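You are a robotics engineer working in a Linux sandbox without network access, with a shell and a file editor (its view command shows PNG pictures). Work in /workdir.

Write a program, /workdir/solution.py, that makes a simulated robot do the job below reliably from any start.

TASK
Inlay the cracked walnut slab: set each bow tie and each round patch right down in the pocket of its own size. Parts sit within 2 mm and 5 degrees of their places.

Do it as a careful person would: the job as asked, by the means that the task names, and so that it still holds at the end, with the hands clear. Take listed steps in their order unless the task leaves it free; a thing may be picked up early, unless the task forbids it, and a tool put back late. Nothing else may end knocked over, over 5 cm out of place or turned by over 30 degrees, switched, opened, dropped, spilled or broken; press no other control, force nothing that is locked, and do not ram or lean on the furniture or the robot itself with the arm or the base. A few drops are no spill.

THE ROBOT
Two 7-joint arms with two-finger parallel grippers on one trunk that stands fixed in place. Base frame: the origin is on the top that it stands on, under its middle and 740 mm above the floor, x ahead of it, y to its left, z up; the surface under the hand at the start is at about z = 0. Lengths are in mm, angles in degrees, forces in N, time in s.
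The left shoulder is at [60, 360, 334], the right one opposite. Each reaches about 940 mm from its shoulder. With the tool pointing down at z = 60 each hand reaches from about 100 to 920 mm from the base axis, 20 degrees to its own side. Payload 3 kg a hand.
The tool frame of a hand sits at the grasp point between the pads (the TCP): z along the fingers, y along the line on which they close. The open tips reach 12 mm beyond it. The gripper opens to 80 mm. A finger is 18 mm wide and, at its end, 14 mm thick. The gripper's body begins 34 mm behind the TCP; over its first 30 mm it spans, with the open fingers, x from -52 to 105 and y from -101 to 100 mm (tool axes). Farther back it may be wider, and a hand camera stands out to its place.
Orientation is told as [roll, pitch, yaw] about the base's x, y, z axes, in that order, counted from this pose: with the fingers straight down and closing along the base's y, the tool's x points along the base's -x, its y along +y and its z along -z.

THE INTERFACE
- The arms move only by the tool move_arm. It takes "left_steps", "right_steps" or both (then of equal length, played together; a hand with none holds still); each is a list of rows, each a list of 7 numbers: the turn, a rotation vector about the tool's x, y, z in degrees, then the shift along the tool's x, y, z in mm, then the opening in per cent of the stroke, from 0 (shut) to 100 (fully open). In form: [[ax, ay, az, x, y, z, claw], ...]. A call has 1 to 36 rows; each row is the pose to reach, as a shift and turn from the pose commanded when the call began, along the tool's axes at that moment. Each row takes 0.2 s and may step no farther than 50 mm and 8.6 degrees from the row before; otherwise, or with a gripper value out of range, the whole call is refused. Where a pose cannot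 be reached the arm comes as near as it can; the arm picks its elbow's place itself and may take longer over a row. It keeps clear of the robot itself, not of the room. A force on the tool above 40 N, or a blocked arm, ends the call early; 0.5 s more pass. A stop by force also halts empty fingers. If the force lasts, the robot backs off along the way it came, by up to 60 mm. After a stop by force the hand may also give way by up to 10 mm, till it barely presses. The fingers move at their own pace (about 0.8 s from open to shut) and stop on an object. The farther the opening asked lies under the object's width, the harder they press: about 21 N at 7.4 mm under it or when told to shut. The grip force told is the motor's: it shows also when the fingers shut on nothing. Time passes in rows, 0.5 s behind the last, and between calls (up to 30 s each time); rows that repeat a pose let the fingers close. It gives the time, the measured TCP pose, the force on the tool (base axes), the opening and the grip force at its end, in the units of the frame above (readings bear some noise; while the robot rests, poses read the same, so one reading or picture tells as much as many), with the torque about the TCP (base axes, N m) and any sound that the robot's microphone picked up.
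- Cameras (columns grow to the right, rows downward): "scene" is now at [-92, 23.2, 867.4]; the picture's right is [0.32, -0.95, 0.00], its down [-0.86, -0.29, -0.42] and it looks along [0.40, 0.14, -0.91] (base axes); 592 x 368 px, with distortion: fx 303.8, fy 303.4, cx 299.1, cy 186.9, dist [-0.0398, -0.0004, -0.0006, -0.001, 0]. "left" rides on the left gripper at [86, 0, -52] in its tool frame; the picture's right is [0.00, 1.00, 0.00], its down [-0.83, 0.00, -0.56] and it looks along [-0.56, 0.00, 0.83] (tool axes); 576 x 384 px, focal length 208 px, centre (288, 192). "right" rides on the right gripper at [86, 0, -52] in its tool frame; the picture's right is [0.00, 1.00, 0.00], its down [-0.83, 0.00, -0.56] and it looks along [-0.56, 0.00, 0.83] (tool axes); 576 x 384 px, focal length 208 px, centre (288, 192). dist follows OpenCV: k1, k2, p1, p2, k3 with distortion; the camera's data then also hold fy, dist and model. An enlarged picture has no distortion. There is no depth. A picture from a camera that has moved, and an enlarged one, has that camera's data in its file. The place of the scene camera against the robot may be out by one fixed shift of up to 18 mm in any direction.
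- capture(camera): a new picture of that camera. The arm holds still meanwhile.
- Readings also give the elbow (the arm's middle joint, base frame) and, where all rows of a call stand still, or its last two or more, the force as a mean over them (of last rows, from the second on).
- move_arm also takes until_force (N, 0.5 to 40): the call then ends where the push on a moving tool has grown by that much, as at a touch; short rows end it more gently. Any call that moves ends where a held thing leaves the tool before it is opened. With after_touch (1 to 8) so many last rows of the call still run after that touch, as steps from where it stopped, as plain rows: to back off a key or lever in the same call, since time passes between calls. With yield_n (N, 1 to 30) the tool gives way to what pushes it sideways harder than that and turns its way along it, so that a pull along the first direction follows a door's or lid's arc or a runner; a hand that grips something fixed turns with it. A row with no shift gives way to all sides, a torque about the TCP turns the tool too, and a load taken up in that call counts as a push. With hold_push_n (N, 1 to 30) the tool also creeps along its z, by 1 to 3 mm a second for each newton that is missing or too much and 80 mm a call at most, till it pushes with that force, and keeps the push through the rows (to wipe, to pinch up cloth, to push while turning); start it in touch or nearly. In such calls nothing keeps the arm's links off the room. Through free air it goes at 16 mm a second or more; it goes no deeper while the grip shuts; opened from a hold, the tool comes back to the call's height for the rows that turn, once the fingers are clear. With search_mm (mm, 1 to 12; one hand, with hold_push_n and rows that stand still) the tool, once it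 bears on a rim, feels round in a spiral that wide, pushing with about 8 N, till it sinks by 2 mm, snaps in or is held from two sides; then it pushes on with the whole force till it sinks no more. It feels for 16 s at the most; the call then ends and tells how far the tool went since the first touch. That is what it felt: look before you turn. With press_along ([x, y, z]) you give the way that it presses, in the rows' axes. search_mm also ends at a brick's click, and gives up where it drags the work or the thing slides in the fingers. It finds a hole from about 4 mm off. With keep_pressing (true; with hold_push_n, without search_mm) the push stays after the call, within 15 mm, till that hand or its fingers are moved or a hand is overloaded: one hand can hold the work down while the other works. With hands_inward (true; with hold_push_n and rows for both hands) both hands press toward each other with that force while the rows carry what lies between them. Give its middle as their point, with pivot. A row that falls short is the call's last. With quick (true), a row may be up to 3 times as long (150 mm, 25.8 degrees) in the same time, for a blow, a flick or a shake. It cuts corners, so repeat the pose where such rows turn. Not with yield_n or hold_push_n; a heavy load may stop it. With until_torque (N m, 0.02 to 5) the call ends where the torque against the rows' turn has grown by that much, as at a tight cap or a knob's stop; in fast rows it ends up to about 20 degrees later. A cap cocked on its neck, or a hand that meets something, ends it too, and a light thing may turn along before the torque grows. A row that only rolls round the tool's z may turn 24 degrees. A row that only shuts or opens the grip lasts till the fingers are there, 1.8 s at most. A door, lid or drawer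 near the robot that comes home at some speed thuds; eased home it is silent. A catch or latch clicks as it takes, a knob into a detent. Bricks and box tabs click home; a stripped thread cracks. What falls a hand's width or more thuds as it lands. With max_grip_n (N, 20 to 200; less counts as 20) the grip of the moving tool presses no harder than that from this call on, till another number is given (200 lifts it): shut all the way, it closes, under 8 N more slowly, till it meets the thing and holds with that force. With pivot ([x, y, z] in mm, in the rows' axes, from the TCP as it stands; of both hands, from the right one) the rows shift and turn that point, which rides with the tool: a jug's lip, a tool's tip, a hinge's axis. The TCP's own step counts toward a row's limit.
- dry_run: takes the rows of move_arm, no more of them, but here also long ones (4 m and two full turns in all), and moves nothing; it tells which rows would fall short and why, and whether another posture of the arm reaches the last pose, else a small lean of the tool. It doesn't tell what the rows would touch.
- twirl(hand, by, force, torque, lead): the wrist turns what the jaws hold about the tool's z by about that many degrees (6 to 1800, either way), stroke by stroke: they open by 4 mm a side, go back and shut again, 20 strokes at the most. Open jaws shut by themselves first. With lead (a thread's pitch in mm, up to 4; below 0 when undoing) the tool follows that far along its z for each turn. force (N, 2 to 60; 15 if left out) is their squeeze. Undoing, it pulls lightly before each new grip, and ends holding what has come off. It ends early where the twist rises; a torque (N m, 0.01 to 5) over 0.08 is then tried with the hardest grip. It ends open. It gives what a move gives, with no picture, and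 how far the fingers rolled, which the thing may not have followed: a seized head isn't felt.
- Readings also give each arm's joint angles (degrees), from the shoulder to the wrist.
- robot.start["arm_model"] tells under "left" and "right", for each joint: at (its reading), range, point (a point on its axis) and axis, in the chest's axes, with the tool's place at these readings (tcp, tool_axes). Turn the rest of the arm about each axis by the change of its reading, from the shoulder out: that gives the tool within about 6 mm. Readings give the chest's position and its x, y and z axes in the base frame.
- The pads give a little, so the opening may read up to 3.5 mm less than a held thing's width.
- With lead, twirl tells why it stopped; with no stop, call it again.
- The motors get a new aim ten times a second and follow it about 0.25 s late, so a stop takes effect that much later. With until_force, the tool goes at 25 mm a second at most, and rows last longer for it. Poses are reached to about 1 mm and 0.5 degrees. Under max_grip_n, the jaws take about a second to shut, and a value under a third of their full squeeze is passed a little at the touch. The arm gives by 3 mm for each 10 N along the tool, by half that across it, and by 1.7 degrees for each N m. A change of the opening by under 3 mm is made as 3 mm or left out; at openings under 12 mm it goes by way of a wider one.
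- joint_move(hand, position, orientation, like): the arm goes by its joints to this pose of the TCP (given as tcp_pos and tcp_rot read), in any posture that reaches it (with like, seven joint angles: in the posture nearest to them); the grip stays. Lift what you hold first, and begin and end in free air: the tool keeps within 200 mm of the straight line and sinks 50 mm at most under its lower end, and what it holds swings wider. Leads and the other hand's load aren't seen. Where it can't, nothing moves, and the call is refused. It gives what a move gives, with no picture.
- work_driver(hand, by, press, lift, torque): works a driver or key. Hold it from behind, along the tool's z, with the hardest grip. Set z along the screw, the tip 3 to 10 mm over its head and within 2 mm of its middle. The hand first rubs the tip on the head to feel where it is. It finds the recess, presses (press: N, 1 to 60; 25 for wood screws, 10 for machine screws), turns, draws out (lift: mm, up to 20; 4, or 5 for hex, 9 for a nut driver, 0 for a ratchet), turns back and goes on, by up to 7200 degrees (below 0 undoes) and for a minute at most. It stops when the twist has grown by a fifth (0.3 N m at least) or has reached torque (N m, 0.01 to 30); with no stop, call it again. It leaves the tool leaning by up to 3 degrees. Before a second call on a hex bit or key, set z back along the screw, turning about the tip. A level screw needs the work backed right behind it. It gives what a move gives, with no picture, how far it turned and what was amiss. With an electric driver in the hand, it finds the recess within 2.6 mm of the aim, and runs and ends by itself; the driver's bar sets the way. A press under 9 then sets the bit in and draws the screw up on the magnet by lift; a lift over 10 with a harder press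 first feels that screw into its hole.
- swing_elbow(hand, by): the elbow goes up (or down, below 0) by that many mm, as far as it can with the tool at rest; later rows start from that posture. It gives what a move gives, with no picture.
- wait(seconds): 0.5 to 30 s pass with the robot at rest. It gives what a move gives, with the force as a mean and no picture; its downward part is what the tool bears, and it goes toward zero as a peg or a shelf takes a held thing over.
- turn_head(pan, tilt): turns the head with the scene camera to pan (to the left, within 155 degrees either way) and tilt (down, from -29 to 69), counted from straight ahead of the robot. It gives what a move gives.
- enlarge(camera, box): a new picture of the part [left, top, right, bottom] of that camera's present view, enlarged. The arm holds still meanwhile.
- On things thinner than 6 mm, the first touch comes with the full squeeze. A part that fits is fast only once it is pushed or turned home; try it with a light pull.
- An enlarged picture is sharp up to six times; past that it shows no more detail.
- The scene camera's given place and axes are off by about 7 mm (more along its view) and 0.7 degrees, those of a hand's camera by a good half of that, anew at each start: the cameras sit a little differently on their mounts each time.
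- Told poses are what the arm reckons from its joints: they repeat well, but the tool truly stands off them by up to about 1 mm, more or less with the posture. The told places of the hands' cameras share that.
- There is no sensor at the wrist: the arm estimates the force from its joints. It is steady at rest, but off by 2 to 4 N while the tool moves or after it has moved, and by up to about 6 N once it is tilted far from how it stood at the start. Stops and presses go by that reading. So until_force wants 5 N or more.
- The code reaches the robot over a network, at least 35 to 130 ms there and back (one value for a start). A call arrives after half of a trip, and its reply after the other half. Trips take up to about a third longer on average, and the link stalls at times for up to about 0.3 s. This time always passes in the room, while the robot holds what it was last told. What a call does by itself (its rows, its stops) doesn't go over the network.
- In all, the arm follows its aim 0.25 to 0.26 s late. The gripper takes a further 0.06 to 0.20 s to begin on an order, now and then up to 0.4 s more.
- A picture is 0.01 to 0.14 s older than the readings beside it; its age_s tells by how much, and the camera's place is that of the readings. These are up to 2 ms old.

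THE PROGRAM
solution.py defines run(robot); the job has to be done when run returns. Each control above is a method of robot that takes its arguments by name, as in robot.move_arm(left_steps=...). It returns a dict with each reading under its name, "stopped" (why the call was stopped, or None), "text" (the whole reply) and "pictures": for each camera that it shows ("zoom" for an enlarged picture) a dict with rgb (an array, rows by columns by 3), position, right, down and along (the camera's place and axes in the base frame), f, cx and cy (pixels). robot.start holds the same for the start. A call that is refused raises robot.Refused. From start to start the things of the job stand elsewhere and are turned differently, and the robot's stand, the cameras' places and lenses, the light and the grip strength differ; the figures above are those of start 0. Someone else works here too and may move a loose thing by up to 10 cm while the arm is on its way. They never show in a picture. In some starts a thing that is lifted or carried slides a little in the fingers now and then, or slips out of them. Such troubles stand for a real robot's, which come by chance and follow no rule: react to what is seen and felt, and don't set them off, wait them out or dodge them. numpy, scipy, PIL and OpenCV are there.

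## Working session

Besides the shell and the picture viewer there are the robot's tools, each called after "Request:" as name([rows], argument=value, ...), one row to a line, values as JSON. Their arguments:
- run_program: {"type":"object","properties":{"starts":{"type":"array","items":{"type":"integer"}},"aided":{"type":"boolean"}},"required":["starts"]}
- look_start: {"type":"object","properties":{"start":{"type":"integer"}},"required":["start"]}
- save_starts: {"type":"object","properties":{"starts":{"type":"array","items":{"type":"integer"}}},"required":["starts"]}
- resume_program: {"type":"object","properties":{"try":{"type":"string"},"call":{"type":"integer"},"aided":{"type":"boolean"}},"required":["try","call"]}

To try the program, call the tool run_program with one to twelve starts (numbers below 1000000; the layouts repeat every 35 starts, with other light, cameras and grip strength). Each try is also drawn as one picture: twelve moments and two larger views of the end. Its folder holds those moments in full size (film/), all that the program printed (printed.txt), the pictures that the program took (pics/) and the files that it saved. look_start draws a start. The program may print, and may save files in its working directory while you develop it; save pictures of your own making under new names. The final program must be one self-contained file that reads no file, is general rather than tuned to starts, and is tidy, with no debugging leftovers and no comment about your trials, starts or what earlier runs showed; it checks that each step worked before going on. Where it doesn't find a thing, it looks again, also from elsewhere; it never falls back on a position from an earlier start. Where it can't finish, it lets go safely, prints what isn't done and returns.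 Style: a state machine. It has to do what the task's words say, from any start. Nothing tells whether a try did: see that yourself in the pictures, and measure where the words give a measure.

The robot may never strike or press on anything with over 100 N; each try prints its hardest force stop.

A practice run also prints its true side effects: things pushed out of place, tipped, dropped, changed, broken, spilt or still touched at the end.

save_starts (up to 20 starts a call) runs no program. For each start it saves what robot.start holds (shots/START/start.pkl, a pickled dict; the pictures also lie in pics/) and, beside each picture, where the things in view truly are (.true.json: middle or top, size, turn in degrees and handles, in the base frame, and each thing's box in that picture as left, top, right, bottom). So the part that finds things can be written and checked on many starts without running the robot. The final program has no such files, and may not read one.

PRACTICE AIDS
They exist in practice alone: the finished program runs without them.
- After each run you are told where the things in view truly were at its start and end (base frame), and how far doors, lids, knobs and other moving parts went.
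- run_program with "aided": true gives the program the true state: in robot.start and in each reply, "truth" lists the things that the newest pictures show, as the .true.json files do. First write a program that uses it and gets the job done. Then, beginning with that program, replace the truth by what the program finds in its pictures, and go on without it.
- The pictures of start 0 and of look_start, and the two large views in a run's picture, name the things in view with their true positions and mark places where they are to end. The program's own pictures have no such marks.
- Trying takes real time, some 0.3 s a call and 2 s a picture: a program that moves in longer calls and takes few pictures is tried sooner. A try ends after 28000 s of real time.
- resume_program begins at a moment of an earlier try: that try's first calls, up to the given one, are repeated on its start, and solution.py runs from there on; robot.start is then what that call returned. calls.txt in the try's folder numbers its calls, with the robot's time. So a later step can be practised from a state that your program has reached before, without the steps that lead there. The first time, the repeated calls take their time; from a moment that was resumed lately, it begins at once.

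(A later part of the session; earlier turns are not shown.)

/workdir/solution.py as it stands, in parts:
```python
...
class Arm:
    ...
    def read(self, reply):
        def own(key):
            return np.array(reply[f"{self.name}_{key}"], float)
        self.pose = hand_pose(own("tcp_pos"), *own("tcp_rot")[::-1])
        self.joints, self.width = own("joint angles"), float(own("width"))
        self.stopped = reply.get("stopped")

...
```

```bash
cd /workdir && dev/sum.sh runs/038_* | sed -E 's/#[0-9]+ t[0-9.]+ move_ . [^|]*\|/(oor)|/g'; cat src/b_vision.py
```

```text
--- runs/038_start102
63:SURVEY |306:SET_DOWN|426:48 mm bow tie: no longer where it was|720:INSPECT|732:All parts are seated.|
--- runs/038_start103
65:SURVEY |156:SET_DOWN|206:84 mm bow tie: slipped out of the fingers|217:EXAMINE|418:60 mm bow tie: slipped out of the fingers|762:INSPECT|771:All parts are seated.|
--- runs/038_start104
64:SURVEY |147:SET_DOWN|367:SET_DOWN|465:48 mm bow tie: slipped out of the fingers|469:#334 REF it found no way there; no|481:EXAMINE|578:#412 REF it found no way there; no|581:#415 REF it found no way there; no|768:#539 REF it found no way there; no|770:20 mm round patch: no way to the pocket|775:#543 REF it found no way there; no|777:20 mm round patch: no way to the pocket|853:INSPECT|864:All parts are seated.|
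--- runs/038_start105
66:SURVEY |165:#126 REF it found no way there; no|168:#129 REF it found no way there; no|171:#132 REF it found no way there; no|173:#134 REF it found no way there; no|175:84 mm bow tie: no way to the pocket|177:#136 REF it found no way there; no|179:#138 REF it found no way there; no|339:SET_DOWN|503:#348 REF it found no way there; no|708:INSPECT|717:All parts are seated.|
--- runs/038_start106
70:SURVEY |664:INSPECT|674:All parts are seated.|
--- runs/038_start107
65:SURVEY |620:#428 REF it found no way there; no|622:20 mm round patch: no way to the pocket|651:#445 REF it found no way there; no|701:INSPECT|712:All parts are seated.|
--- runs/038_start108
69:SURVEY |153:SET_DOWN|369:SET_DOWN|666:25 mm round patch: stands 10.8 mm off its seat|676:EXAMINE|715:SET_DOWN|803:#556 REF it found no way there; no|879:INSPECT|890:All parts are seated.|
--- runs/038_start109
64:SURVEY |158:SET_DOWN|348:(oor)|350:60 mm bow tie: the fingers don't get round it|366:SET_DOWN|420:60 mm bow tie: slipped out of the fingers|430:EXAMINE|478:60 mm bow tie: slipped out of the fingers|488:EXAMINE|516:60 mm bow tie: stands 9.7 mm off its seat|526:EXAMINE|554:60 mm bow tie: stands 9.7 mm off its seat|564:EXAMINE|923:INSPECT|933:All parts are seated.|
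--- runs/038_start110
71:SURVEY |674:INSPECT|683:All parts are seated.|
--- runs/038_start111
75:SURVEY |107:EXAMINE |526:SET_DOWN|704:INSPECT|713:All parts are seated.|
--- runs/038_start112
62:SURVEY |157:SET_DOWN|158:#117 REF it found no way there; no|355:SET_DOWN|717:INSPECT|728:All parts are seated.|
--- runs/038_start113
66:SURVEY |92:SURVEY |305:SET_DOWN|377:SET_DOWN|758:INSPECT|770:All parts are seated.|
# ------------------------------------------------------------------ shapes

def rim(kind, inset):
    """The outline of a kind, drawn in by an inset, as convex polygons."""
    form, size = kind
    if form == "round":
        a = np.linspace(0, 2 * np.pi, 72, endpoint=False)
        return [np.c_[np.cos(a), np.sin(a)] * (size / 2 - inset)]
    end, waist = size / 2 - inset, TIE_WAIST * size / 2 - inset * np.hypot(1, TIE_SLOPE)
    wide = waist + TIE_SLOPE * end
    half = np.array([[0, -waist], [end, -wide], [end, wide], [0, waist]])
    return [half, -half]


def layers(kind, levels):
    """Convex pieces made of outlines at (height, inset) levels."""
    rings = [[np.c_[p, np.full(len(p), z)] for p in rim(kind, inset)] for z, inset in levels]
    return [np.vstack(piece) for piece in zip(*rings)]


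@lru_cache(None)
def part_shape(kind):
    h = THICK / 2
    return layers(kind, [(-h, CHAMFER), (CHAMFER - h, 0), (h - CHAMFER, 0), (h, CHAMFER)])


@lru_cache(None)
def coarse_shape(kind):
    """A part's shape with fewer corners, drawn in by the half pixel that drawing it adds."""
    pieces = layers(kind, [(z * (THICK / 2 - 0.5), 0.5) for z in (-1, 1)])
    return [piece[::3 if kind[0] == "round" else 1] for piece in pieces]


@lru_cache(None)
def pocket_shape(kind):
    return layers(kind, [(0, -POCKET_PLAY)])


def half_size(kind):
    form, size = kind
    return np.array([size, size * TIE_END if form == "tie" else size, THICK]) / 2


def corners(half):
    return np.array([[x, y, z] for x in (-1, 1) for y in (-1, 1) for z in (-1, 1)]) * half


@dataclass(eq=False)
class Box:
    pose: np.ndarray
    half: np.ndarray

    def distance(self, points):
        out = np.abs(apply(inv(self.pose), points)) - self.half
        return np.linalg.norm(np.maximum(out, 0), axis=-1) + np.minimum(out.max(-1), 0)

    def blocks(self, eye, points):
        """Whether the box lies between an eye and each point."""
        local = inv(self.pose)
        start = apply(local, eye)
        way = apply(local, points) - start + 1e-9
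        a, b = (-self.half - start) / way, (self.half - start) / way
        enter, leave = np.minimum(a, b).max(-1), np.maximum(a, b).min(-1)
        return (enter < leave) & (enter < 1) & (leave > 0)


class Drum(Box):
    """A cylinder about its own z."""

    def distance(self, points):
        x, y, z = np.moveaxis(apply(inv(self.pose), points), -1, 0)
        return super().distance(apply(self.pose, np.stack([np.hypot(x, y), 0 * y, z], -1)))


class Bow(Box):
    """A bow tie along its own x."""

    def distance(self, points):
        x, y, _ = np.moveaxis(np.abs(apply(inv(self.pose), points)), -1, 0)
        flank = (y - TIE_WAIST * self.half[0] - TIE_SLOPE * x) / np.hypot(1, TIE_SLOPE)
        return np.maximum(super().distance(points), flank)


def hand_boxes(tool, width):
    """What hides things from a hand's own camera: its fingers and its body."""
    boxes = [Box(tool @ frame([0, 0, -64]), np.array([24, 105, 31]))]
    for s in (-1, 1):
        boxes.append(Box(tool @ frame([0, s * (width / 2 + 8), 0]), np.array([11, 9.5, 14])))
        boxes.append(Box(tool @ frame([0, s * (width / 2 + 19), -22]), np.array([13, 15, 13])))
    return boxes


# ------------------------------------------------------------------ pictures

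BLEED = 0.7  # how many pixels a colour spreads past its edge


class View:
    """A picture, the pose of its camera, and the things known to stand in its way."""

    def __init__(self, picture, mount, cast, blockers):
        axes = np.stack([picture[k] for k in ("right", "down", "along")], 1)
        self.told = frame(picture["position"], Rotation.from_matrix(axes).as_matrix())
        self.pose = self.told @ mount
        self.f = picture["f"]
        self.centre = np.array([picture["cx"], picture["cy"]]) - 0.5
        self.rgb = picture["rgb"].astype(np.float32)
        self.size = np.array(self.rgb.shape[1::-1])
        self.blockers = list(blockers)
        log = np.log(cv2.GaussianBlur(self.rgb, (0, 0), 0.8) + 4)
        self.hue = -np.diff(log, axis=-1) - np.float32(cast)  # log red/green, log green/blue
        self.light = log[..., 1]

    def balance(self):
        """Make the dark bench grey, and give the change of hue that this took."""
        cast = np.median(self.hue[self.light < np.percentile(self.light, 30)], 0)
        self.hue -= cast
        return cast

    def project(self, points, pose=None):
        local = apply(inv(self.pose if pose is None else pose), points)
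        return local[..., :2] / np.maximum(local[..., 2:], 1e-3) * self.f + self.centre

    def pixels_per_mm(self, point):
        return self.f / max(apply(inv(self.pose), point)[2], 1.0)

    def sees(self, points, border=3):
        uv = self.project(points)
        seen = ((uv >= border) & (uv < self.size - border)).all(-1)
        for box in self.blockers:
            seen &= ~box.blocks(self.pose[:3, 3], points)
        return seen

    def sample(self, image, points):
        uv = self.project(points).astype(np.float32)
        return cv2.remap(np.float32(image), uv[..., 0], uv[..., 1], cv2.INTER_LINEAR)

    def stuff(self, form):
        """How much each pixel looks like maple (for a tie) or red wood (for a round)."""
        red, yellow = self.hue[..., 0], self.hue[..., 1]
        if form == "round":
            return ramp(red - 0.5 * np.maximum(yellow, 0), 0.19, 0.27)
        maple = (ramp(yellow, 0.05, 0.11) * ramp(red, -0.07, -0.03)
                 * ramp(0.68 * yellow - red, -0.02, 0.02))
        strength = maple * yellow * np.exp(self.light)  # weak where maple only tints a shadow
        maple *= ramp(strength / (cv2.blur(strength, (7, 7)).max() + 1e-3), 0.1, 0.2)
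        return np.maximum(maple, self.glare_within(maple))

    def glare_within(self, mask):
        """The over-exposed patches, whose own colour is lost, that border on a mask."""
        count, labels = cv2.connectedComponents(np.uint8(self.rgb[..., 0] > 240))
        grown = np.int32(cv2.dilate(np.float32(labels), np.ones((5, 5))))
        border = (grown * (labels == 0)).ravel()
        share = np.bincount(border, mask.ravel(), count) / (np.bincount(border, None, count) + 8)
        return ramp(share, 0.15, 0.25)[labels] * (labels > 0)

    def walnut(self):
        red, yellow = self.hue[..., 0], self.hue[..., 1]
        return ramp(red, 0.06, 0.12) * ramp(red - 0.45 * yellow, -0.02, 0.03)

    def paper(self):
        grey = ramp(-np.abs(self.hue).max(-1), -0.25, -0.15)
        return grey * ramp(self.light - np.percentile(self.light, 15), 0.6, 0.9)


def ramp(x, low, high):
    return np.clip((x - low) / (high - low), 0, 1)


def grid(low, high, z):
    """A level grid of points, 1 mm apart, with x along its columns."""
    x, y = np.meshgrid(np.arange(low[0], high[0]), np.arange(low[1], high[1]))
    return np.stack([x, y, np.full(x.shape, z)], -1).astype(float)


def visible(view, points):
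    """Which points of a grid a view shows."""
    coarse = view.sees(points[::4, ::4]).astype(np.uint8)
    return cv2.resize(coarse, points.shape[1::-1], interpolation=cv2.INTER_NEAREST) > 0


@lru_cache(None)
def stencil(kind, yaw):
    """Weights that give 1 on an outline of this kind with nothing round it."""
    half = kind[1] // 2 + 12

    def drawn(inset):
        image = np.zeros((2 * half + 1,) * 2, np.uint8)
        for polygon in rim(kind, inset):
            points = polygon @ turn([0, 0, yaw])[:2, :2].T + half
            cv2.fillConvexPoly(image, np.int32(np.round(points * 16)), 1, shift=4)
        return image.astype(np.float32)
    inside, around = drawn(1.0), drawn(-4.0) - drawn(-1.0)
    return inside / inside.sum() - around / around.sum()


def blobs(mask):
    """Left, top, width, height and area of each patch of a mask."""
    return cv2.connectedComponentsWithStats(np.uint8(mask))[2][1:]


def find_outlines(plan, low, kinds, least):
    """The outlines of these kinds in a top view, best first: (kind, [x, y], yaw, score)."""
    marks = np.zeros(plan.shape, np.uint8)
    for x, y, w, h, area in blobs(plan > 0.5):
        if area > 100:
            marks[max(y - 6, 0):y + h + 6, max(x - 6, 0):x + w + 6] = 1
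    found = []
    for x, y, w, h, _ in blobs(marks):
        patch = np.float32(plan[y:y + h, x:x + w])
        tries = [(k, yaw) for k in kinds if k[1] < np.hypot(w, h)
                 for yaw in (range(-90, 90, 5) if k[0] == "tie" else [0])]
        best, which = np.zeros(patch.shape, np.float32), np.zeros(patch.shape, int)
        for i, (kind, yaw) in enumerate(tries):
            score = cv2.filter2D(patch, -1, stencil(kind, yaw), borderType=cv2.BORDER_CONSTANT)
            which[score > best] = i
            best = np.maximum(best, score)
        while best.max() > least:
            row, column = np.unravel_index(best.argmax(), best.shape)
            kind, yaw = tries[which[row, column]]
            found.append((kind, np.array(low) + [x + column, y + row], yaw, float(best.max())))
            box = corners(half_size(kind) + 6)[::2, :2] @ turn([0, 0, yaw])[:2, :2].T
            cv2.fillConvexPoly(best, cv2.convexHull(np.int32(box + [column, row])), 0)
    return sorted(found, key=lambda f: -f[3])


def silhouette(view, pieces, pose):
    """Points (in the shape's frame) round a shape's outline in a view, and outward normals."""
    hulls = []
    for piece in pieces:
        uv = view.project(apply(pose, piece))
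        order = cv2.convexHull(np.float32(uv), returnPoints=False).ravel()
        order = np.append(order, order[0])
        hulls.append((piece[order], uv[order]))
    points, normals = [], []
    for i, (solid, flat) in enumerate(hulls):
        sides = np.diff(flat, axis=0)
        length = np.linalg.norm(sides, axis=1) + 1e-9
        ends = np.cumsum(length)
        stations = (np.arange(90) + 0.5) / 90 * ends[-1]
        k = np.searchsorted(ends, stations)
        share = 1 - (ends[k] - stations) / length[k]
        point = solid[k] + share[:, None] * (solid[k + 1] - solid[k])
        uv = view.project(apply(pose, point))
        normal = unit(sides[k] @ [[0, -1], [1, 0]])
        normal *= np.sign(((uv - flat.mean(0)) * normal).sum(1))[:, None]
        for _, other in hulls[:i] + hulls[i + 1:]:
            free = [cv2.pointPolygonTest(np.float32(other), tuple(p), True) < -2 for p in uv]
            point, normal, uv = point[free], normal[free], uv[free]
        points.append(point)
        normals.append(normal)
    return np.vstack(points), np.vstack(normals)


def find_edges(view, mask, uv, normals, reach):
    """Where along each normal (pixels) a mask ends, where the picture's own edge lies next to
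    that, and whether the mask clearly ends at all."""
    steps = np.arange(-reach - 6, reach + 6.1, 0.5)
    lines = np.float32(uv[:, None] + normals[:, None] * steps[:, None])

    def along(image):
        return cv2.remap(image, lines[..., 0], lines[..., 1], cv2.INTER_LINEAR,
                         borderMode=cv2.BORDER_REPLICATE)
    fall = -gaussian_filter1d(along(np.float32(mask)), 3.0, axis=1, order=1) * 7.5
    fall[:, np.abs(steps) > reach] = 0
    at = (fall * (1 - 0.4 * np.abs(steps) / reach)).argmax(1)
    rows = np.arange(len(uv))
    rough, clear = steps[at] - BLEED, fall[rows, at] > 0.3
    change = np.linalg.norm(gaussian_filter1d(along(view.rgb), 1.6, axis=1, order=1), axis=-1)
    a, b, c = change[:, :-2], change[:, 1:-1], change[:, 2:]
    at = (b * (b >= a) * (b >= c) * np.exp(-((steps[1:-1] - rough[:, None]) / 2.1) ** 2)).argmax(1)
    a, b, c = a[rows, at], b[rows, at], c[rows, at]
    return rough, steps[at + 1] + np.clip(0.25 * (c - a) / (2 * b - a - c + 1e-6), -1, 1), clear


@dataclass
class Fit:
    pose: np.ndarray
    seen: float   # the share of the outline that is in view
    agree: float  # the share of that which lies on an edge


def fit_shape(view, mask, pieces, guess, slack, reach=4.0, stretch=1e-4):
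    """Fit a shape's outline to the edges of a mask.

    slack holds the expected errors of the guess along and about its own axes, stretch
    that of the size; reach is how far off (mm) the edges may lie at first.
    """
    sigma = np.append(np.maximum(slack, 1e-3), stretch)
    x = np.zeros(7)
    per_mm = view.pixels_per_mm(guess[:3, 3])

    def image_of(x, points):
        return view.project(apply(guess @ step(x[:6]), points * (1 + x[6])))
    for share in (1, 1, 0.6, 0.35, 0.2, 0, 0):
        pose = guess @ step(x[:6])
        points, normals = silhouette(view, pieces, pose)
        seen = view.sees(apply(pose, points))
        if seen.sum() < 12:
            return Fit(pose, 0.0, 0.0)
        points, normals = points[seen], normals[seen]
        span = max(share * reach * per_mm, 0.8 * per_mm, 3.0)
        uv = image_of(x, points)
        rough, fine, clear = find_edges(view, mask, uv, normals, span)
        slope = np.stack([((image_of(x + d, points) - uv) * normals).sum(1) / 1e-3
                          for d in np.eye(7) * 1e-3], 1)
        noise = max(0.3 * share * span, 0.25 * per_mm, 0.6)
        for _ in range(6):
            gone = ((image_of(x, points) - uv) * normals).sum(1)
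            finer = (share == 0) & (np.abs(fine - gone) < np.abs(rough - gone) + noise)
            miss = np.where(finer, fine, rough) - gone
            weight = clear / (1 + (miss / noise) ** 2) ** 2 / (1 + share * 3) ** 2
            normal = slope.T @ (slope * weight[:, None]) + np.diag(sigma ** -2.0)
            x = x + np.linalg.solve(normal, slope.T @ (weight * miss) - x / sigma ** 2)
    good = clear & (np.abs(miss) < max(1.1, 0.4 * per_mm))
    return Fit(guess @ step(x[:6]), seen.mean(), good.mean())
```

```bash
cd /workdir && f(){ sed -n "$2p" runs/038_start$1/log.txt | sed -E "s/, 'press_along': \[[^]]*\]//; s/\['stopped in row ([0-9]+).*/STOP\1/" | cut -c1-190; echo ...; }; f 108 '640,667'; f 108 '693,716'; f 109 '505,517'; f 109 '540,555'; f 109 '580,600'
```

```text
#440 enlarge right pic70
  fit measure_in_hand [ 243.  -240.8   85.7] -90.1 seen 0.58 agree 0.87
#441 enlarge right pic71
  fit fit_pocket [ 243.  -240.3   39.2] 0.0 seen 1.0 agree 1.0
  inhand [-0.2  0.3 14.3] [-0.01   0.008 -1.   ]
  pocket [243.0, -240.3, 39.0, 0.0] goal [243.3, -239.9, 53.8, -0.1]
== INSERT ('round', 25)
#442 t608.0 move_ r  [243.2, -239.7, 83.7] [0.5, -0.3, 179.8] F [0.8, -0.3, 0.1] w 24.0 q [88, 13, -66, 160, -142, -19, -15] 
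#443 t609.2 move_ r {'until_force': 12} [242.8, -240.0, 70.7] [0.3, -0.7, -179.9] F [1.4, 0.6, -0.6] w 24.0 q [77, 14, -58, 161, -135, -17, -24] 
#444 t610.5 move_ r {'until_force': 7} [243.3, -239.9, 62.4] [0.3, -0.7, -179.9] F [-0.3, 0.1, -2.0] w 24.0 q [71, 14, -52, 162, -131, -15, -29] STOP4
#445 t613.5 move_ r {'hold_push_n': 8} [241.7, -239.8, 60.1] [0.5, -0.9, -179.7] F [-6.1, 3.7, 5.0] w 24.0 q [70, 15, -51, 162, -130, -15, -30] 
#446 t614.4 move_ r {'until_force': 12} [243.4, -239.8, 69.6] [0.5, -0.5, 179.7] F [-1.7, -0.1, -1.4] w 24.0 q [77, 14, -57, 161, -135, -16, -24] 
#447 t615.8 move_ r {'until_force': 7} [243.3, -239.9, 60.7] [0.5, -0.5, 179.7] F [-2.3, 1.6, 0.4] w 24.0 q [70, 15, -52, 162, -130, -15, -29] STOP4
#448 t618.7 move_ r {'hold_push_n': 8} [242.1, -240.0, 59.3] [0.2, -0.5, 179.9] F [-4.3, 2.9, 5.6] w 24.0 q [68, 14, -50, 162, -129, -14, -31] 
#449 t619.9 move_ r {'until_force': 12} [245.2, -240.0, 69.9] [0.6, -0.5, 179.7] F [-0.2, -0.2, -1.1] w 24.0 q [77, 14, -58, 161, -135, -17, -23] 
#450 t621.2 move_ r {'until_force': 7} [245.1, -240.2, 60.3] [0.6, -0.6, 179.7] F [-1.3, -0.5, -0.5] w 24.0 q [70, 15, -51, 162, -130, -15, -29] STOP4
#451 t624.2 move_ r {'hold_push_n': 8} [244.1, -240.1, 59.1] [0.4, -0.6, 179.9] F [-4.1, 0.7, 4.0] w 24.0 q [68, 15, -50, 162, -130, -14, -30] 
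#452 t625.3 wait r {'seconds': 0.6} [244.3, -240.2, 59.1] [0.5, -0.4, 179.8] F [-3.6, 0.5, 5.0] w 24.0 q [68, 15, -50, 162, -130, -14, -30] 
#453 t627.3 move_ r  [244.2, -240.2, 59.2] [0.5, -0.3, 179.8] F [-0.9, -0.4, -1.5] w 34.0 q [69, 14, -50, 162, -130, -14, -30] 
#454 t628.5 move_ r  [245.1, -240.3, 84.7] [0.4, -0.2, 179.7] F [0.4, -0.6, -0.4] w 34.0 q [87, 13, -66, 160, -142, -19, -14] 
== PRESS ('round', 25)
#455 t629.8 move_ r  [245.2, -240.3, 84.5] [0.5, -0.3, 179.7] F [0.5, -0.7, -0.3] w 0.0 q [87, 13, -66, 160, -142, -19, -14] 
#456 t633.2 move_ r {'until_force': 8} [244.1, -239.7, 73.5] [0.5, -0.3, 179.7] F [0.8, -0.8, 0.4] w 0.0 q [80, 14, -60, 161, -137, -17, -21] STOP14
#457 t634.3 move_ r {'hold_push_n': 13} [245.3, -239.3, 72.9] [0.4, -0.3, 179.6] F [2.7, -1.8, 11.4] w 0.0 q [79, 14, -59, 161, -136, -17, -21] 
#458 t635.5 move_ r {'hold_push_n': 13} [245.7, -239.2, 72.8] [0.4, -0.2, 179.5] F [3.4, 0.7, 10.4] w 0.0 q [79, 14, -59, 161, -136, -17, -22] 
#459 t636.4 move_ r  [244.4, -239.9, 102.2] [0.4, -0.2, 179.6] F [0.6, -1.4, -0.9] w 0.0 q [101, 11, -77, 159, -151, -22, -3] 
25 mm round patch: stands 10.8 mm off its seat
== RECOVER ('round', 25)
...
#481 t671.7 move_ l  [299.1, -299.4, 178.8] [0.3, -15.0, 134.8] F [2.0, -0.3, -0.8] w 80.0 q [67, 46, 2, 71, 5, 77, -158] 
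#482 enlarge left pic75
#483 t673.3 joint l  [324.4, -239.8, 179.1] [0.2, -15.0, 179.8] F [1.2, -1.8, 0.1] w 80.0 q [64, 32, -1, 96, 16, 61, -126] 
#484 enlarge left pic76
  strays [] leaflet [595.8, -107.9, 26.5, 97.5]
  parts 3 [(25, [239.7, -240.0, 45.2, -4.8, 28]), (20, [421.3, 215.4, 10.4, 0.0]), (20, [127.1, 158.9, 10.5, 0.0])]
== CHOOSE ('round', 25)
  way left [235.4, -239.7, 53.5, -4.8] tilt 2 cost 192 w 25 41 taker left
  cpu 14.2
== APPROACH ('round', 25)
#485 t690.1 move_ l  [324.4, -239.8, 178.8] [0.2, -15.0, -179.9] F [1.2, -1.4, 0.1] w 41.0 q [64, 32, -1, 96, 16, 60, -126] 
#486 t691.5 joint l  [237.1, -239.2, 95.3] [-0.2, -2.4, 175.3] F [1.9, -0.1, -0.1] w 41.0 q [56, 34, 18, 109, -12, 40, -104] 
#487 enlarge left pic77
  fit fit_part [ 239.7 -240.5   45.3] -4.8 seen 1.0 agree 0.98
== PICK ('round', 25)
#488 t692.8 move_ l {'until_force': 10} [234.1, -239.6, 79.2] [1.4, 0.9, 174.3] F [1.4, 0.1, 0.0] w 41.0 q [58, 35, 16, 111, -16, 34, -101] 
#489 t694.4 move_ l {'until_force': 10} [235.3, -239.8, 52.9] [1.3, 0.9, 174.8] F [0.5, 0.9, 1.6] w 41.0 q [59, 38, 15, 110, -18, 32, -100] 
#490 t695.7 move_ l  [235.1, -239.1, 52.7] [1.0, 0.8, 174.9] F [0.3, 3.9, 2.2] w 24.2 q [59, 38, 15, 110, -17, 33, -100] 
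#491 t696.9 move_ l  [234.5, -239.6, 95.6] [1.2, 0.9, 174.3] F [0.9, 0.0, -0.9] w 24.2 q [57, 33, 17, 111, -16, 36, -101] 
#492 enlarge left pic78
  fit measure_in_hand [ 239.7 -241.1   89. ] -5.2 seen 0.56 agree 1.0
  inhand [5.2 0.8 6.7] [-0.514 -0.008 -0.858]
== SET_DOWN ('round', 25)
#493 t700.4 joint l  [235.3, -239.5, 125.8] [1.2, 0.9, 174.3] F [0.6, 0.6, -0.6] w 24.2 q [56, 30, 18, 112, -15, 39, -102] 
...
#344 t505.6 joint l  [347.3, -116.4, 119.7] [1.5, 3.3, -144.2] F [-0.9, 1.8, 0.1] w 79.9 q [57, 20, 2, 127, -8, 32, -79] 
#345 t507.7 joint l  [362.1, -113.6, 99.8] [0.1, -0.1, 168.0] F [-1.4, 0.8, -0.1] w 79.9 q [59, 24, -1, 125, 1, 32, -135] 
#346 t508.7 move_ l  [388.2, -118.6, 82.3] [0.1, -0.1, 168.1] F [-1.3, 1.4, 0.4] w 79.9 q [57, 28, -1, 120, 1, 32, -137] 
  strays [('tie', [244.0, -171.0, 50.0], 260), ('tie', [255.0, -19.0, 50.0], 116), ('tie', [477.0, -47.0, 50.0], 113)] leaflet [661.2, 36.0, 26.5, 92.0]
  parts 7 [(48, [386.8, -359.9, 10.3, -84.1]), (48, [284.6, 281.9, 10.4, 86.6]), (35, [326.7, 343.9, 10.3, -0.0]), (30, [298.6, -477.9, 10.3, -0.0]), (25, [434.2, -324.7, 10.4, 0.0]), (20, [
  cpu 4.2
== PRESS ('tie', 60)
#347 t510.3 move_ l  [387.9, -118.5, 81.9] [0.0, -0.1, 168.1] F [-1.1, 1.1, 0.3] w 0.0 q [57, 28, -1, 120, 1, 32, -137] 
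#348 t514.0 move_ l {'until_force': 8} [388.0, -118.8, 71.8] [0.0, -0.1, 168.1] F [-0.5, 0.2, 0.1] w 0.0 q [56, 30, -1, 120, 1, 30, -137] STOP16
#349 t515.2 move_ l {'hold_push_n': 13} [388.0, -118.8, 71.7] [0.0, -0.2, 168.1] F [-3.9, 5.8, 13.5] w 0.0 q [56, 30, -1, 120, 1, 31, -137] 
#350 t516.2 move_ l  [387.6, -119.0, 98.1] [-0.2, 0.2, 168.1] F [-0.3, -0.1, -1.8] w 0.0 q [56, 26, 0, 121, 0, 33, -136] 
60 mm bow tie: stands 9.7 mm off its seat
== RECOVER ('tie', 60)
...
#369 enlarge left pic71
#370 t549.3 joint l  [316.1, -118.2, 160.9] [8.9, -7.0, -48.8] F [-0.4, 1.9, -1.1] w 79.6 q [68, 13, -4, 132, -18, 33, 30] 
#371 t551.3 joint l  [332.0, -117.3, 140.6] [7.3, 1.8, -96.1] F [-0.7, 1.7, -0.9] w 79.6 q [62, 16, -1, 129, -13, 32, -24] 
#372 t553.4 joint l  [347.3, -115.6, 120.2] [1.5, 3.5, -144.2] F [-0.4, 1.3, -0.4] w 79.6 q [59, 20, 0, 127, -7, 32, -79] 
#373 t555.5 joint l  [362.9, -113.9, 99.6] [-0.1, 0.0, 167.9] F [-0.3, 1.1, -0.2] w 79.6 q [59, 24, -2, 125, 1, 32, -135] 
#374 t556.4 move_ l  [387.8, -118.2, 82.8] [-0.1, 0.0, 168.0] F [-1.5, 0.9, -0.8] w 79.6 q [57, 28, -2, 120, 1, 32, -137] 
  strays [('tie', [247.0, -129.0, 50.0], 427), ('tie', [244.0, -171.0, 50.0], 260), ('tie', [255.0, -19.0, 50.0], 116), ('tie', [477.0, -47.0, 50.0], 113)] leaflet [661.2, 36.0, 26.5, 92.0]
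  parts 7 [(48, [386.8, -359.9, 10.3, -84.1]), (48, [284.6, 281.9, 10.4, 86.6]), (35, [326.7, 343.9, 10.3, -0.0]), (30, [298.6, -477.9, 10.3, -0.0]), (25, [434.2, -324.7, 10.4, 0.0]), (20, [
  cpu 4.2
== PRESS ('tie', 60)
#375 t558.0 move_ l  [387.3, -118.1, 82.7] [-0.1, 0.0, 168.1] F [-1.6, 0.7, -0.9] w 0.0 q [57, 28, -2, 121, 1, 32, -137] 
#376 t561.5 move_ l {'until_force': 8} [387.6, -118.6, 71.8] [-0.1, 0.0, 168.1] F [-1.7, 0.4, 0.7] w 0.0 q [57, 29, -1, 120, 1, 30, -137] STOP15
#377 t562.7 move_ l {'hold_push_n': 13} [387.6, -118.6, 71.7] [-0.1, -0.1, 168.1] F [-5.0, 5.8, 14.0] w 0.0 q [57, 30, -1, 120, 1, 30, -137] 
#378 t563.7 move_ l  [387.0, -118.2, 97.4] [-0.1, 0.0, 168.0] F [-1.1, 0.1, -1.0] w 0.0 q [56, 26, -1, 121, 0, 33, -136] 
60 mm bow tie: stands 9.7 mm off its seat
== RECOVER ('tie', 60)
...
  parts 8 [(60, [384.7, -117.9, 49.5, 167.3, 0]), (48, [386.8, -359.9, 10.3, -84.1]), (48, [284.6, 281.9, 10.4, 86.6]), (35, [326.7, 343.9, 10.3, -0.0]), (30, [298.6, -477.9, 10.3, -0.0]), (
  cpu 3.7
== CHOOSE ('tie', 60)
  way left [384.7, -117.9, 62.5, -12.7] tilt 0 cost 2 w 13.6 29.6 taker None
== APPROACH ('tie', 60)
#398 t595.9 move_ l  [299.9, -118.3, 178.9] [0.2, -14.9, 0.0] F [-0.8, 1.6, -0.6] w 29.9 q [71, 9, -6, 134, -24, 33, 85] 
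#399 t598.0 joint l  [321.4, -119.7, 161.5] [9.3, -6.6, -49.0] F [-1.4, 1.6, -0.4] w 29.9 q [66, 13, -3, 130, -18, 34, 30] 
#400 t600.1 joint l  [342.6, -120.4, 143.7] [7.4, 2.2, -96.5] F [-1.1, 0.6, -0.1] w 29.9 q [61, 17, 0, 128, -13, 34, -25] 
#401 t602.1 joint l  [363.8, -119.9, 124.4] [1.4, 3.9, -144.7] F [-0.7, 1.2, -1.1] w 29.9 q [57, 21, 1, 124, -8, 34, -80] 
#402 t604.2 joint l  [384.8, -117.9, 105.1] [0.0, 0.0, 167.4] F [0.8, 1.0, 0.3] w 29.9 q [58, 25, -2, 121, 1, 34, -138] 
#403 enlarge left pic77
  fit fit_part [ 384.4 -118.    49.7] 167.7 seen 1.0 agree 0.99
== PICK ('tie', 60)
#404 t605.6 move_ l {'until_force': 10} [384.1, -117.6, 86.9] [0.0, 0.0, 167.5] F [0.4, 1.1, 0.4] w 29.9 q [57, 27, -1, 121, 1, 32, -137] 
#405 t607.1 move_ l {'until_force': 10} [384.4, -117.9, 62.8] [0.0, -0.4, 167.8] F [-0.4, 0.5, 0.4] w 29.9 q [57, 30, -1, 120, 1, 30, -137] 
#406 t608.5 move_ l  [384.5, -117.7, 63.0] [0.0, -0.3, 167.8] F [0.1, 1.5, 0.6] w 12.6 q [57, 30, -1, 120, 1, 30, -137] 
#407 t609.7 move_ l  [385.1, -118.2, 104.6] [0.1, -0.2, 167.7] F [-0.9, 1.5, -1.7] w 12.6 q [56, 25, 0, 121, 1, 34, -137] 
#408 enlarge left pic78
  fit measure_in_hand [ 384.7 -119.2   91.3] 167.7 seen 0.58 agree 1.0
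  inhand [-0.1  1.1 13.3] [-0.011  0.029 -1.   ]
== CARRY ('tie', 60)
...
```

```bash
cd /workdir && f(){ sed -n "$2p" runs/038_start$1/log.txt | cut -c1-250; echo ...; }; f 105 '161,184'; f 107 '614,626'
```

```text
  fit measure_in_hand [229.2 506.4  53.1] -84.7 seen 0.61 agree 1.0
  inhand [-0.4 -1.8 12.5] [-0.008 -0.002 -1.   ]
== CARRY ('tie', 84)
#125 t199.3 joint l  [344.9, 469.4, 73.0] [-8.2, 6.4, 158.6] F [-0.5, 2.2, 0.7] w 16.6 q [2, 10, -39, 160, -110, -7, -126] 
#126 joint_move REFUSED it found no way there; nothing moved
#127 t200.5 wait r {'seconds': 0.6} [490.0, -620.3, 429.8] [-0.1, -0.1, -30.0] F [0.2, 0.0, 0.8] w 0.0 q [-28, -11, -3, 116, -1, 74, -1] 
#128 t202.9 joint l  [345.4, 470.2, 103.9] [-8.1, 6.3, 158.6] F [1.0, 0.0, -0.4] w 16.6 q [48, 18, -83, 158, -116, -21, -115] 
#129 joint_move REFUSED it found no way there; nothing moved
#130 t204.1 wait r {'seconds': 0.6} [490.1, -620.2, 429.8] [-0.1, -0.1, -30.0] F [0.5, -0.4, 1.1] w 0.0 q [-28, -11, -3, 116, -1, 74, -1] 
#131 t206.4 joint l  [415.2, 429.3, 120.7] [0.3, 16.8, -152.7] F [1.5, 0.3, 0.0] w 16.6 q [61, 23, -84, 153, -106, -22, -62] 
#132 joint_move REFUSED it found no way there; nothing moved
#133 t207.7 wait r {'seconds': 0.6} [490.1, -620.2, 429.8] [-0.1, -0.1, -30.0] F [0.9, -0.4, 0.3] w 0.0 q [-28, -11, -3, 116, -1, 74, -1] 
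#134 joint_move REFUSED it found no way there; nothing moved
#135 t209.2 wait r {'seconds': 0.6} [490.1, -620.2, 429.8] [-0.1, -0.1, -30.0] F [1.0, -0.4, 0.3] w 0.0 q [-28, -11, -3, 116, -1, 74, -1] 
84 mm bow tie: no way to the pocket
== CARRY ('tie', 84)
#136 joint_move REFUSED it found no way there; nothing moved
#137 t210.9 wait r {'seconds': 0.6} [490.1, -620.2, 429.8] [-0.1, -0.1, -30.0] F [1.0, -0.5, 0.3] w 0.0 q [-28, -11, -3, 116, -1, 74, -1] 
#138 joint_move REFUSED it found no way there; nothing moved
#139 t212.4 wait r {'seconds': 0.6} [490.1, -620.2, 429.8] [-0.1, -0.1, -30.0] F [1.0, -0.4, 0.3] w 0.0 q [-28, -11, -3, 116, -1, 74, -1] 
#140 t214.3 joint l  [458.0, 392.5, 120.3] [13.9, 15.4, -114.1] F [0.5, 1.8, -1.2] w 16.6 q [42, 5, -58, 157, -81, -2, -49] 
#141 t216.4 joint l  [460.5, 344.7, 114.6] [14.0, 0.3, -61.0] F [0.7, 1.9, -0.2] w 16.6 q [45, 2, -48, 160, -40, 7, -24] 
#142 t218.1 joint l  [412.3, 292.8, 98.6] [-0.1, -0.2, -8.0] F [0.8, 1.4, 0.6] w 16.6 q [49, 0, -38, 164, 0, 16, 3] 
== AIM ('tie', 84)
...
#422 t660.2 joint l  [386.9, 72.5, 120.2] [0.2, -14.8, 164.8] F [-1.3, 0.4, -0.9] w 19.2 q [21, 10, 18, 140, 4, 44, -159] 
#423 t661.4 joint l  [368.0, -2.7, 115.8] [-0.8, -14.4, 172.1] F [-0.9, -0.1, -0.1] w 19.2 q [20, 16, 27, 134, 2, 43, -142] 
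#424 t662.6 joint l  [337.1, -78.5, 119.6] [-0.3, -14.4, -179.9] F [-1.1, 0.6, 0.2] w 19.2 q [20, 22, 35, 127, -2, 43, -125] 
#425 t664.0 joint l  [294.5, -155.5, 103.3] [-3.4, -15.1, -175.8] F [-0.8, -0.4, 0.3] w 19.2 q [16, 40, 49, 116, -22, 49, -100] 
#426 t665.4 joint l  [288.5, -229.1, 120.1] [0.0, -14.2, -165.2] F [-0.7, 0.5, 0.1] w 19.2 q [13, 56, 61, 105, -42, 54, -76] 
#427 t666.7 joint l  [264.8, -319.6, 125.9] [1.5, -14.4, -159.3] F [-0.9, 1.1, -0.1] w 19.2 q [25, 66, 63, 87, -48, 59, -66] 
#428 joint_move REFUSED it found no way there; nothing moved
#429 t668.0 wait r {'seconds': 0.6} [490.1, -619.7, 429.4] [0.2, 0.1, -29.9] F [2.1, 0.9, -0.6] w 0.0 q [-31, -11, 0, 116, 0, 74, -1] 
20 mm round patch: no way to the pocket
== CARRY ('round', 20)
#430 t669.7 joint l  [251.7, -350.0, 120.3] [0.7, -14.0, -169.4] F [-0.6, 0.6, 0.2] w 19.2 q [30, 77, 72, 74, -59, 72, -74] 
#431 t671.0 joint l  [239.3, -380.7, 100.8] [-0.1, -13.9, 179.9] F [-0.8, 0.1, -1.7] w 19.2 q [39, 90, 84, 56, -73, 84, -86] 
  OFF 16 mm 6 deg [ 39.  93.  89.  56. -78.  87. -85.]
...
```

```bash
cd /workdir && sed -n 53,66p src/e_find.py; sed -n 109,250p src/e_find.py; dev/build.sh; python3 - <<'EOF'
import ast,re,collections
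s=open('/workdir/solution.py').read(); t=ast.parse(s)
names=collections.Counter(re.findall(r'[A-Za-z_]\w*',s))
defs=[n.name for n in ast.walk(t) if isinstance(n,(ast.FunctionDef,ast.ClassDef))]
defs+=[x.id for n in t.body if isinstance(n,ast.Assign) for tg in n.targets for x in ast.walk(tg) if isinstance(x,ast.Name)]
defs+=[a.asname or a.name for n in t.body if isinstance(n,(ast.Import,ast.ImportFrom)) for a in n.names]
print('used once:',[d for d in defs if names[d]<2 and d.upper() not in names])
for f in ast.walk(t):
    if isinstance(f,ast.FunctionDef):
        st={x.id for x in ast.walk(f) if isinstance(x,ast.Name) and isinstance(x.ctx,ast.Store)}|{a.arg for a in f.args.args}
        ld={x.id for x in ast.walk(f) if isinstance(x,ast.Name) and isinstance(x.ctx,ast.Load)}
        u=st-ld-{'_','self'}
        if u: print('unused in',f.name,u)
EOF
grep -nE "open\(|pickle|truth|start [0-9]|trial|debug|TODO|run [0-9]" solution.py; awk 'length>100' solution.py
```

```text
def find_slab(views):
    """The box of the slab, or None."""
    low = np.array([50, -650])
    plan = np.uint8(top_view(views, View.walnut, grid(low, [700, 650], SLAB_TOP)) > 0.5)
    plan = cv2.morphologyEx(plan, cv2.MORPH_CLOSE, np.ones((9, 9)))
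    plan = cv2.morphologyEx(plan, cv2.MORPH_OPEN, np.ones((35, 35)))
    for outline in cv2.findContours(plan, cv2.RETR_EXTERNAL, cv2.CHAIN_APPROX_SIMPLE)[0]:
        middle, size, yaw = cv2.minAreaRect(outline)
        if np.abs(np.sort(size)[::-1] - SLAB_SIZE).max() < 45:
            pose = upright([*(low + middle), SLAB_TOP / 2], yaw + 90 * (size[0] < size[1]))
            return Box(pose, np.array([*SLAB_SIZE, SLAB_TOP]) / 2)
    return None


    plan = ramp(dark, 0.2, 0.55) * visible(view, points) * (slab.distance(points - [0, 0, 20]) < -8)
    pockets = []
    for kind, place, yaw, _ in find_outlines(plan, low, KINDS, 0.5):
        fit = fit_pocket(view, kind, upright([*place, SLAB_TOP], yaw), stretch=0.04)
        wanted = sum(p.kind == kind for p in pockets) < KIT.count(kind)
        if wanted and fit.seen > 0.9 and fit.agree > 0.5:
            pockets.append(Pocket(kind, fit.pose))
    return pockets


def calibrate(views, sightings, pockets):
    """The camera's mount and the pockets' places that make several views agree.

    sightings holds the pockets found in each view.  Also gives the median misfit in mm.
    """
    pairs = []
    for view, found in zip(views, sightings):
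        for seen, (i, pocket) in product(found, enumerate(pockets)):
            if seen.kind == pocket.kind and apart(seen.pose, pocket.pose) < 22:
                pairs.append((view, i, view.project(seen.pose[:3, 3])))
    start = np.array([p.pose[:3, 3] for p in pockets])

    def places(x):
        return start + np.c_[x[6:].reshape(-1, 2), np.zeros(len(start))]

    def misfit(x):
        at, mount = places(x), step(x[:6])
        return np.ravel([(view.project(at[i], view.told @ mount) - uv) / view.pixels_per_mm(at[i])
                         for view, i, uv in pairs])
    doubt = np.r_[6, 6, 8, 0.6, 0.6, 0.6, np.full(2 * len(start), 15)] / 0.3
    x = least_squares(lambda x: np.r_[misfit(x), x / doubt], np.zeros(len(doubt)),
                      loss="soft_l1", f_scale=0.3).x
    return step(x[:6]), places(x), np.median(np.abs(misfit(x)))


def fit_part(view, part, reach=4.0):
    """Fit a part that lies still."""
    spin = 4 if part.kind[0] == "tie" else 0
    slack = [1.5, 1.5, 1.5, 2, 2, spin / 2] if part.examined else [3, 3, 0.6, 0, 0, spin]
    return fit_shape(view, view.stuff(part.kind[0]), part_shape(part.kind), part.pose, slack, reach,
                     stretch=0.004)


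def find_parts(view, low, high, slab):
    """The parts that lie flat on the bench in an area."""
    foot, top = grid(low, high, 3), grid(low, high, THICK - 3)
    shown = visible(view, top) & (slab.distance(top) > -12)
    parts = []
    for form in FORMS:
        mask, kinds = view.stuff(form), [k for k in KINDS if k[0] == form]
        plan = np.minimum(view.sample(mask, foot), view.sample(mask, top)) * shown
        for kind, place, yaw, _ in find_outlines(plan, low, kinds, 0.5):
            guess = upright([*place, THICK / 2], yaw)
            fits = {k: fit_part(view, Part(k, guess)) for k in kinds if abs(k[1] - kind[1]) <= 12}
            kind, fit = max(fits.items(), key=lambda item: item[1].agree)
            if fit.seen > 0.6 and fit.agree > 0.75:
                parts.append(Part(kind, fit.pose))
    return parts


def covered(view, parts, margin):
    """The pixels that show one of these parts, grown by a margin in mm."""
    image = np.zeros(view.light.shape, np.uint8)
    for part in parts:
        if view.pixels_per_mm(part.pose[:3, 3]) < view.f / 60:
            for piece in layers(part.kind, [(z * (THICK / 2 + margin), -margin) for z in (-1, 1)]):
                uv = view.project(apply(part.pose, piece))
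                cv2.fillConvexPoly(image, cv2.convexHull(np.int32(np.round(uv))), 1)
    return image


def find_strays(view, low, high, slab, known):
    """Where an area shows the wood of a part that is none of the known ones."""
    points = grid(low, high, THICK / 2)
    points[..., 2] += SLAB_TOP * (slab.distance(points) < 0)
    free = visible(view, points) & (view.sample(covered(view, known, 4), points) == 0)
    free &= np.abs(points[..., 1] - slab.pose[1, 3]) < BENCH_SIDE
    unlike_slab = 1 - view.sample(view.walnut(), points)
    strays = []
    for form in FORMS:
        plan = np.uint8((view.sample(view.stuff(form), points) > 0.6) & free)
        plan = cv2.morphologyEx(plan, cv2.MORPH_OPEN, np.ones((7, 7)))
        count, labels = cv2.connectedComponents(plan)
        for blob in (labels == label for label in range(1, count)):
            weight = unlike_slab[blob] + (1 if form == "round" else 0.02)
            if 170 < blob.sum() < 12000:
                strays.append(Stray(form, np.average(points[blob], 0, weight), weight.sum()))
    return strays


def settled(kind, pose):
    """A part's pose, with the axes that its symmetry leaves free pointing upward."""
    axes = pose[:3, :3]
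    if kind[0] == "round" and tilt_of(pose) > 3:
        axes = axes @ turn([0, 0, np.degrees(np.arctan2(axes[2, 1], axes[2, 0]))])
    flips = [np.diag(f) for f in ((1, 1, 1), (1, -1, -1), (-1, 1, -1), (-1, -1, 1))]
    axes = max((axes @ flip for flip in flips), key=lambda a: a[2, 2] + np.abs(a[2]) @ a[2] * 4)
    return frame(pose[:3, 3], axes)


def lying(kind, pose, floor=0.0):
    """The part as it lies on a floor, on the face that is lowest in a pose."""
    axes = settled(kind, pose)[:3, :3]
    up = axes[2].argmax()
    axes = Rotation.align_vectors([UP], [axes[:, up]])[0].as_matrix() @ axes
    return Part(kind, frame([*pose[:2, 3], floor + half_size(kind)[up]], axes),
                examined=bool(floor or up != 2))


class Shadows:
    """What several views show of one wood near a place, cast onto a level grid."""

    def __init__(self, views, form, place, floor, slab, known):
        self.floor, self.middle = floor, np.r_[place[:2], floor + THICK / 2]
        points = grid(np.round(place[:2]) - 110, np.round(place[:2]) + 110, self.middle[2])
        self.low, self.eyes = points[0, 0, :2], [view.pose[:3, 3] for view in views]
        core = Box(slab.pose, slab.half - [0, 12, 0])  # the slab inside its wavy edges
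        self.solid = Box(moved(slab.pose, -(POCKET_DEPTH + 50) * UP), core.half + 50 * UP)
        self.shown = np.array([visible(view, points) & ~core.blocks(view.pose[:3, 3], points)
                               & (view.sample(covered(view, known, 1.5), points) == 0)
                               for view in views])
        self.wood = self.shown & [view.sample(view.stuff(form), points) > 0.5 for view in views]
        self.worth = np.float32(2.5 * self.wood - 1.5 * self.shown)[:, ::2, ::2].copy()

    def cast(self, kind, pose):
        """The outline that each view would show of a part."""
        images = np.zeros(self.wood.shape, np.uint8)
        for piece in coarse_shape(kind):
            points = np.maximum(apply(pose, piece), [-np.inf, -np.inf, self.floor])
            for image, eye in zip(images, self.eyes):
                rays = points - eye
                flat = eye[:2] + rays[:, :2] * (self.middle[2] - eye[2]) / rays[:, 2:] - self.low
                cv2.fillConvexPoly(image, cv2.convexHull(np.int32(flat * 16)), 1, shift=4)
        return images

    def slide(self, kind, axes, foot):
        """The best level shift of a part with its lowest point at a height: (score, pose)."""
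        depth = -min((piece @ axes[2]).min() for piece in coarse_shape(kind))
        pose = frame([*self.middle[:2], foot + depth], axes)
        outlines = np.float32(self.cast(kind, pose)[:, 40:-40:2, 40:-40:2])
        score = sum(cv2.matchTemplate(*pair, cv2.TM_CCORR) for pair in zip(self.worth, outlines))
        row, column = np.unravel_index(score.argmax(), score.shape)
2131 solution.py
used once: []
```

```bash
cd /workdir && tail -5 solution.py && md5sum solution.py && cp solution.py tmp/final_039.py
```

```text
        print("Not seated: " + ", ".join(map(name_of, left)) if left else "All parts are seated.")


def run(robot):
    Job(robot).run()
581a9cac2c7a03e4d9304531acdd7b84  solution.py
```

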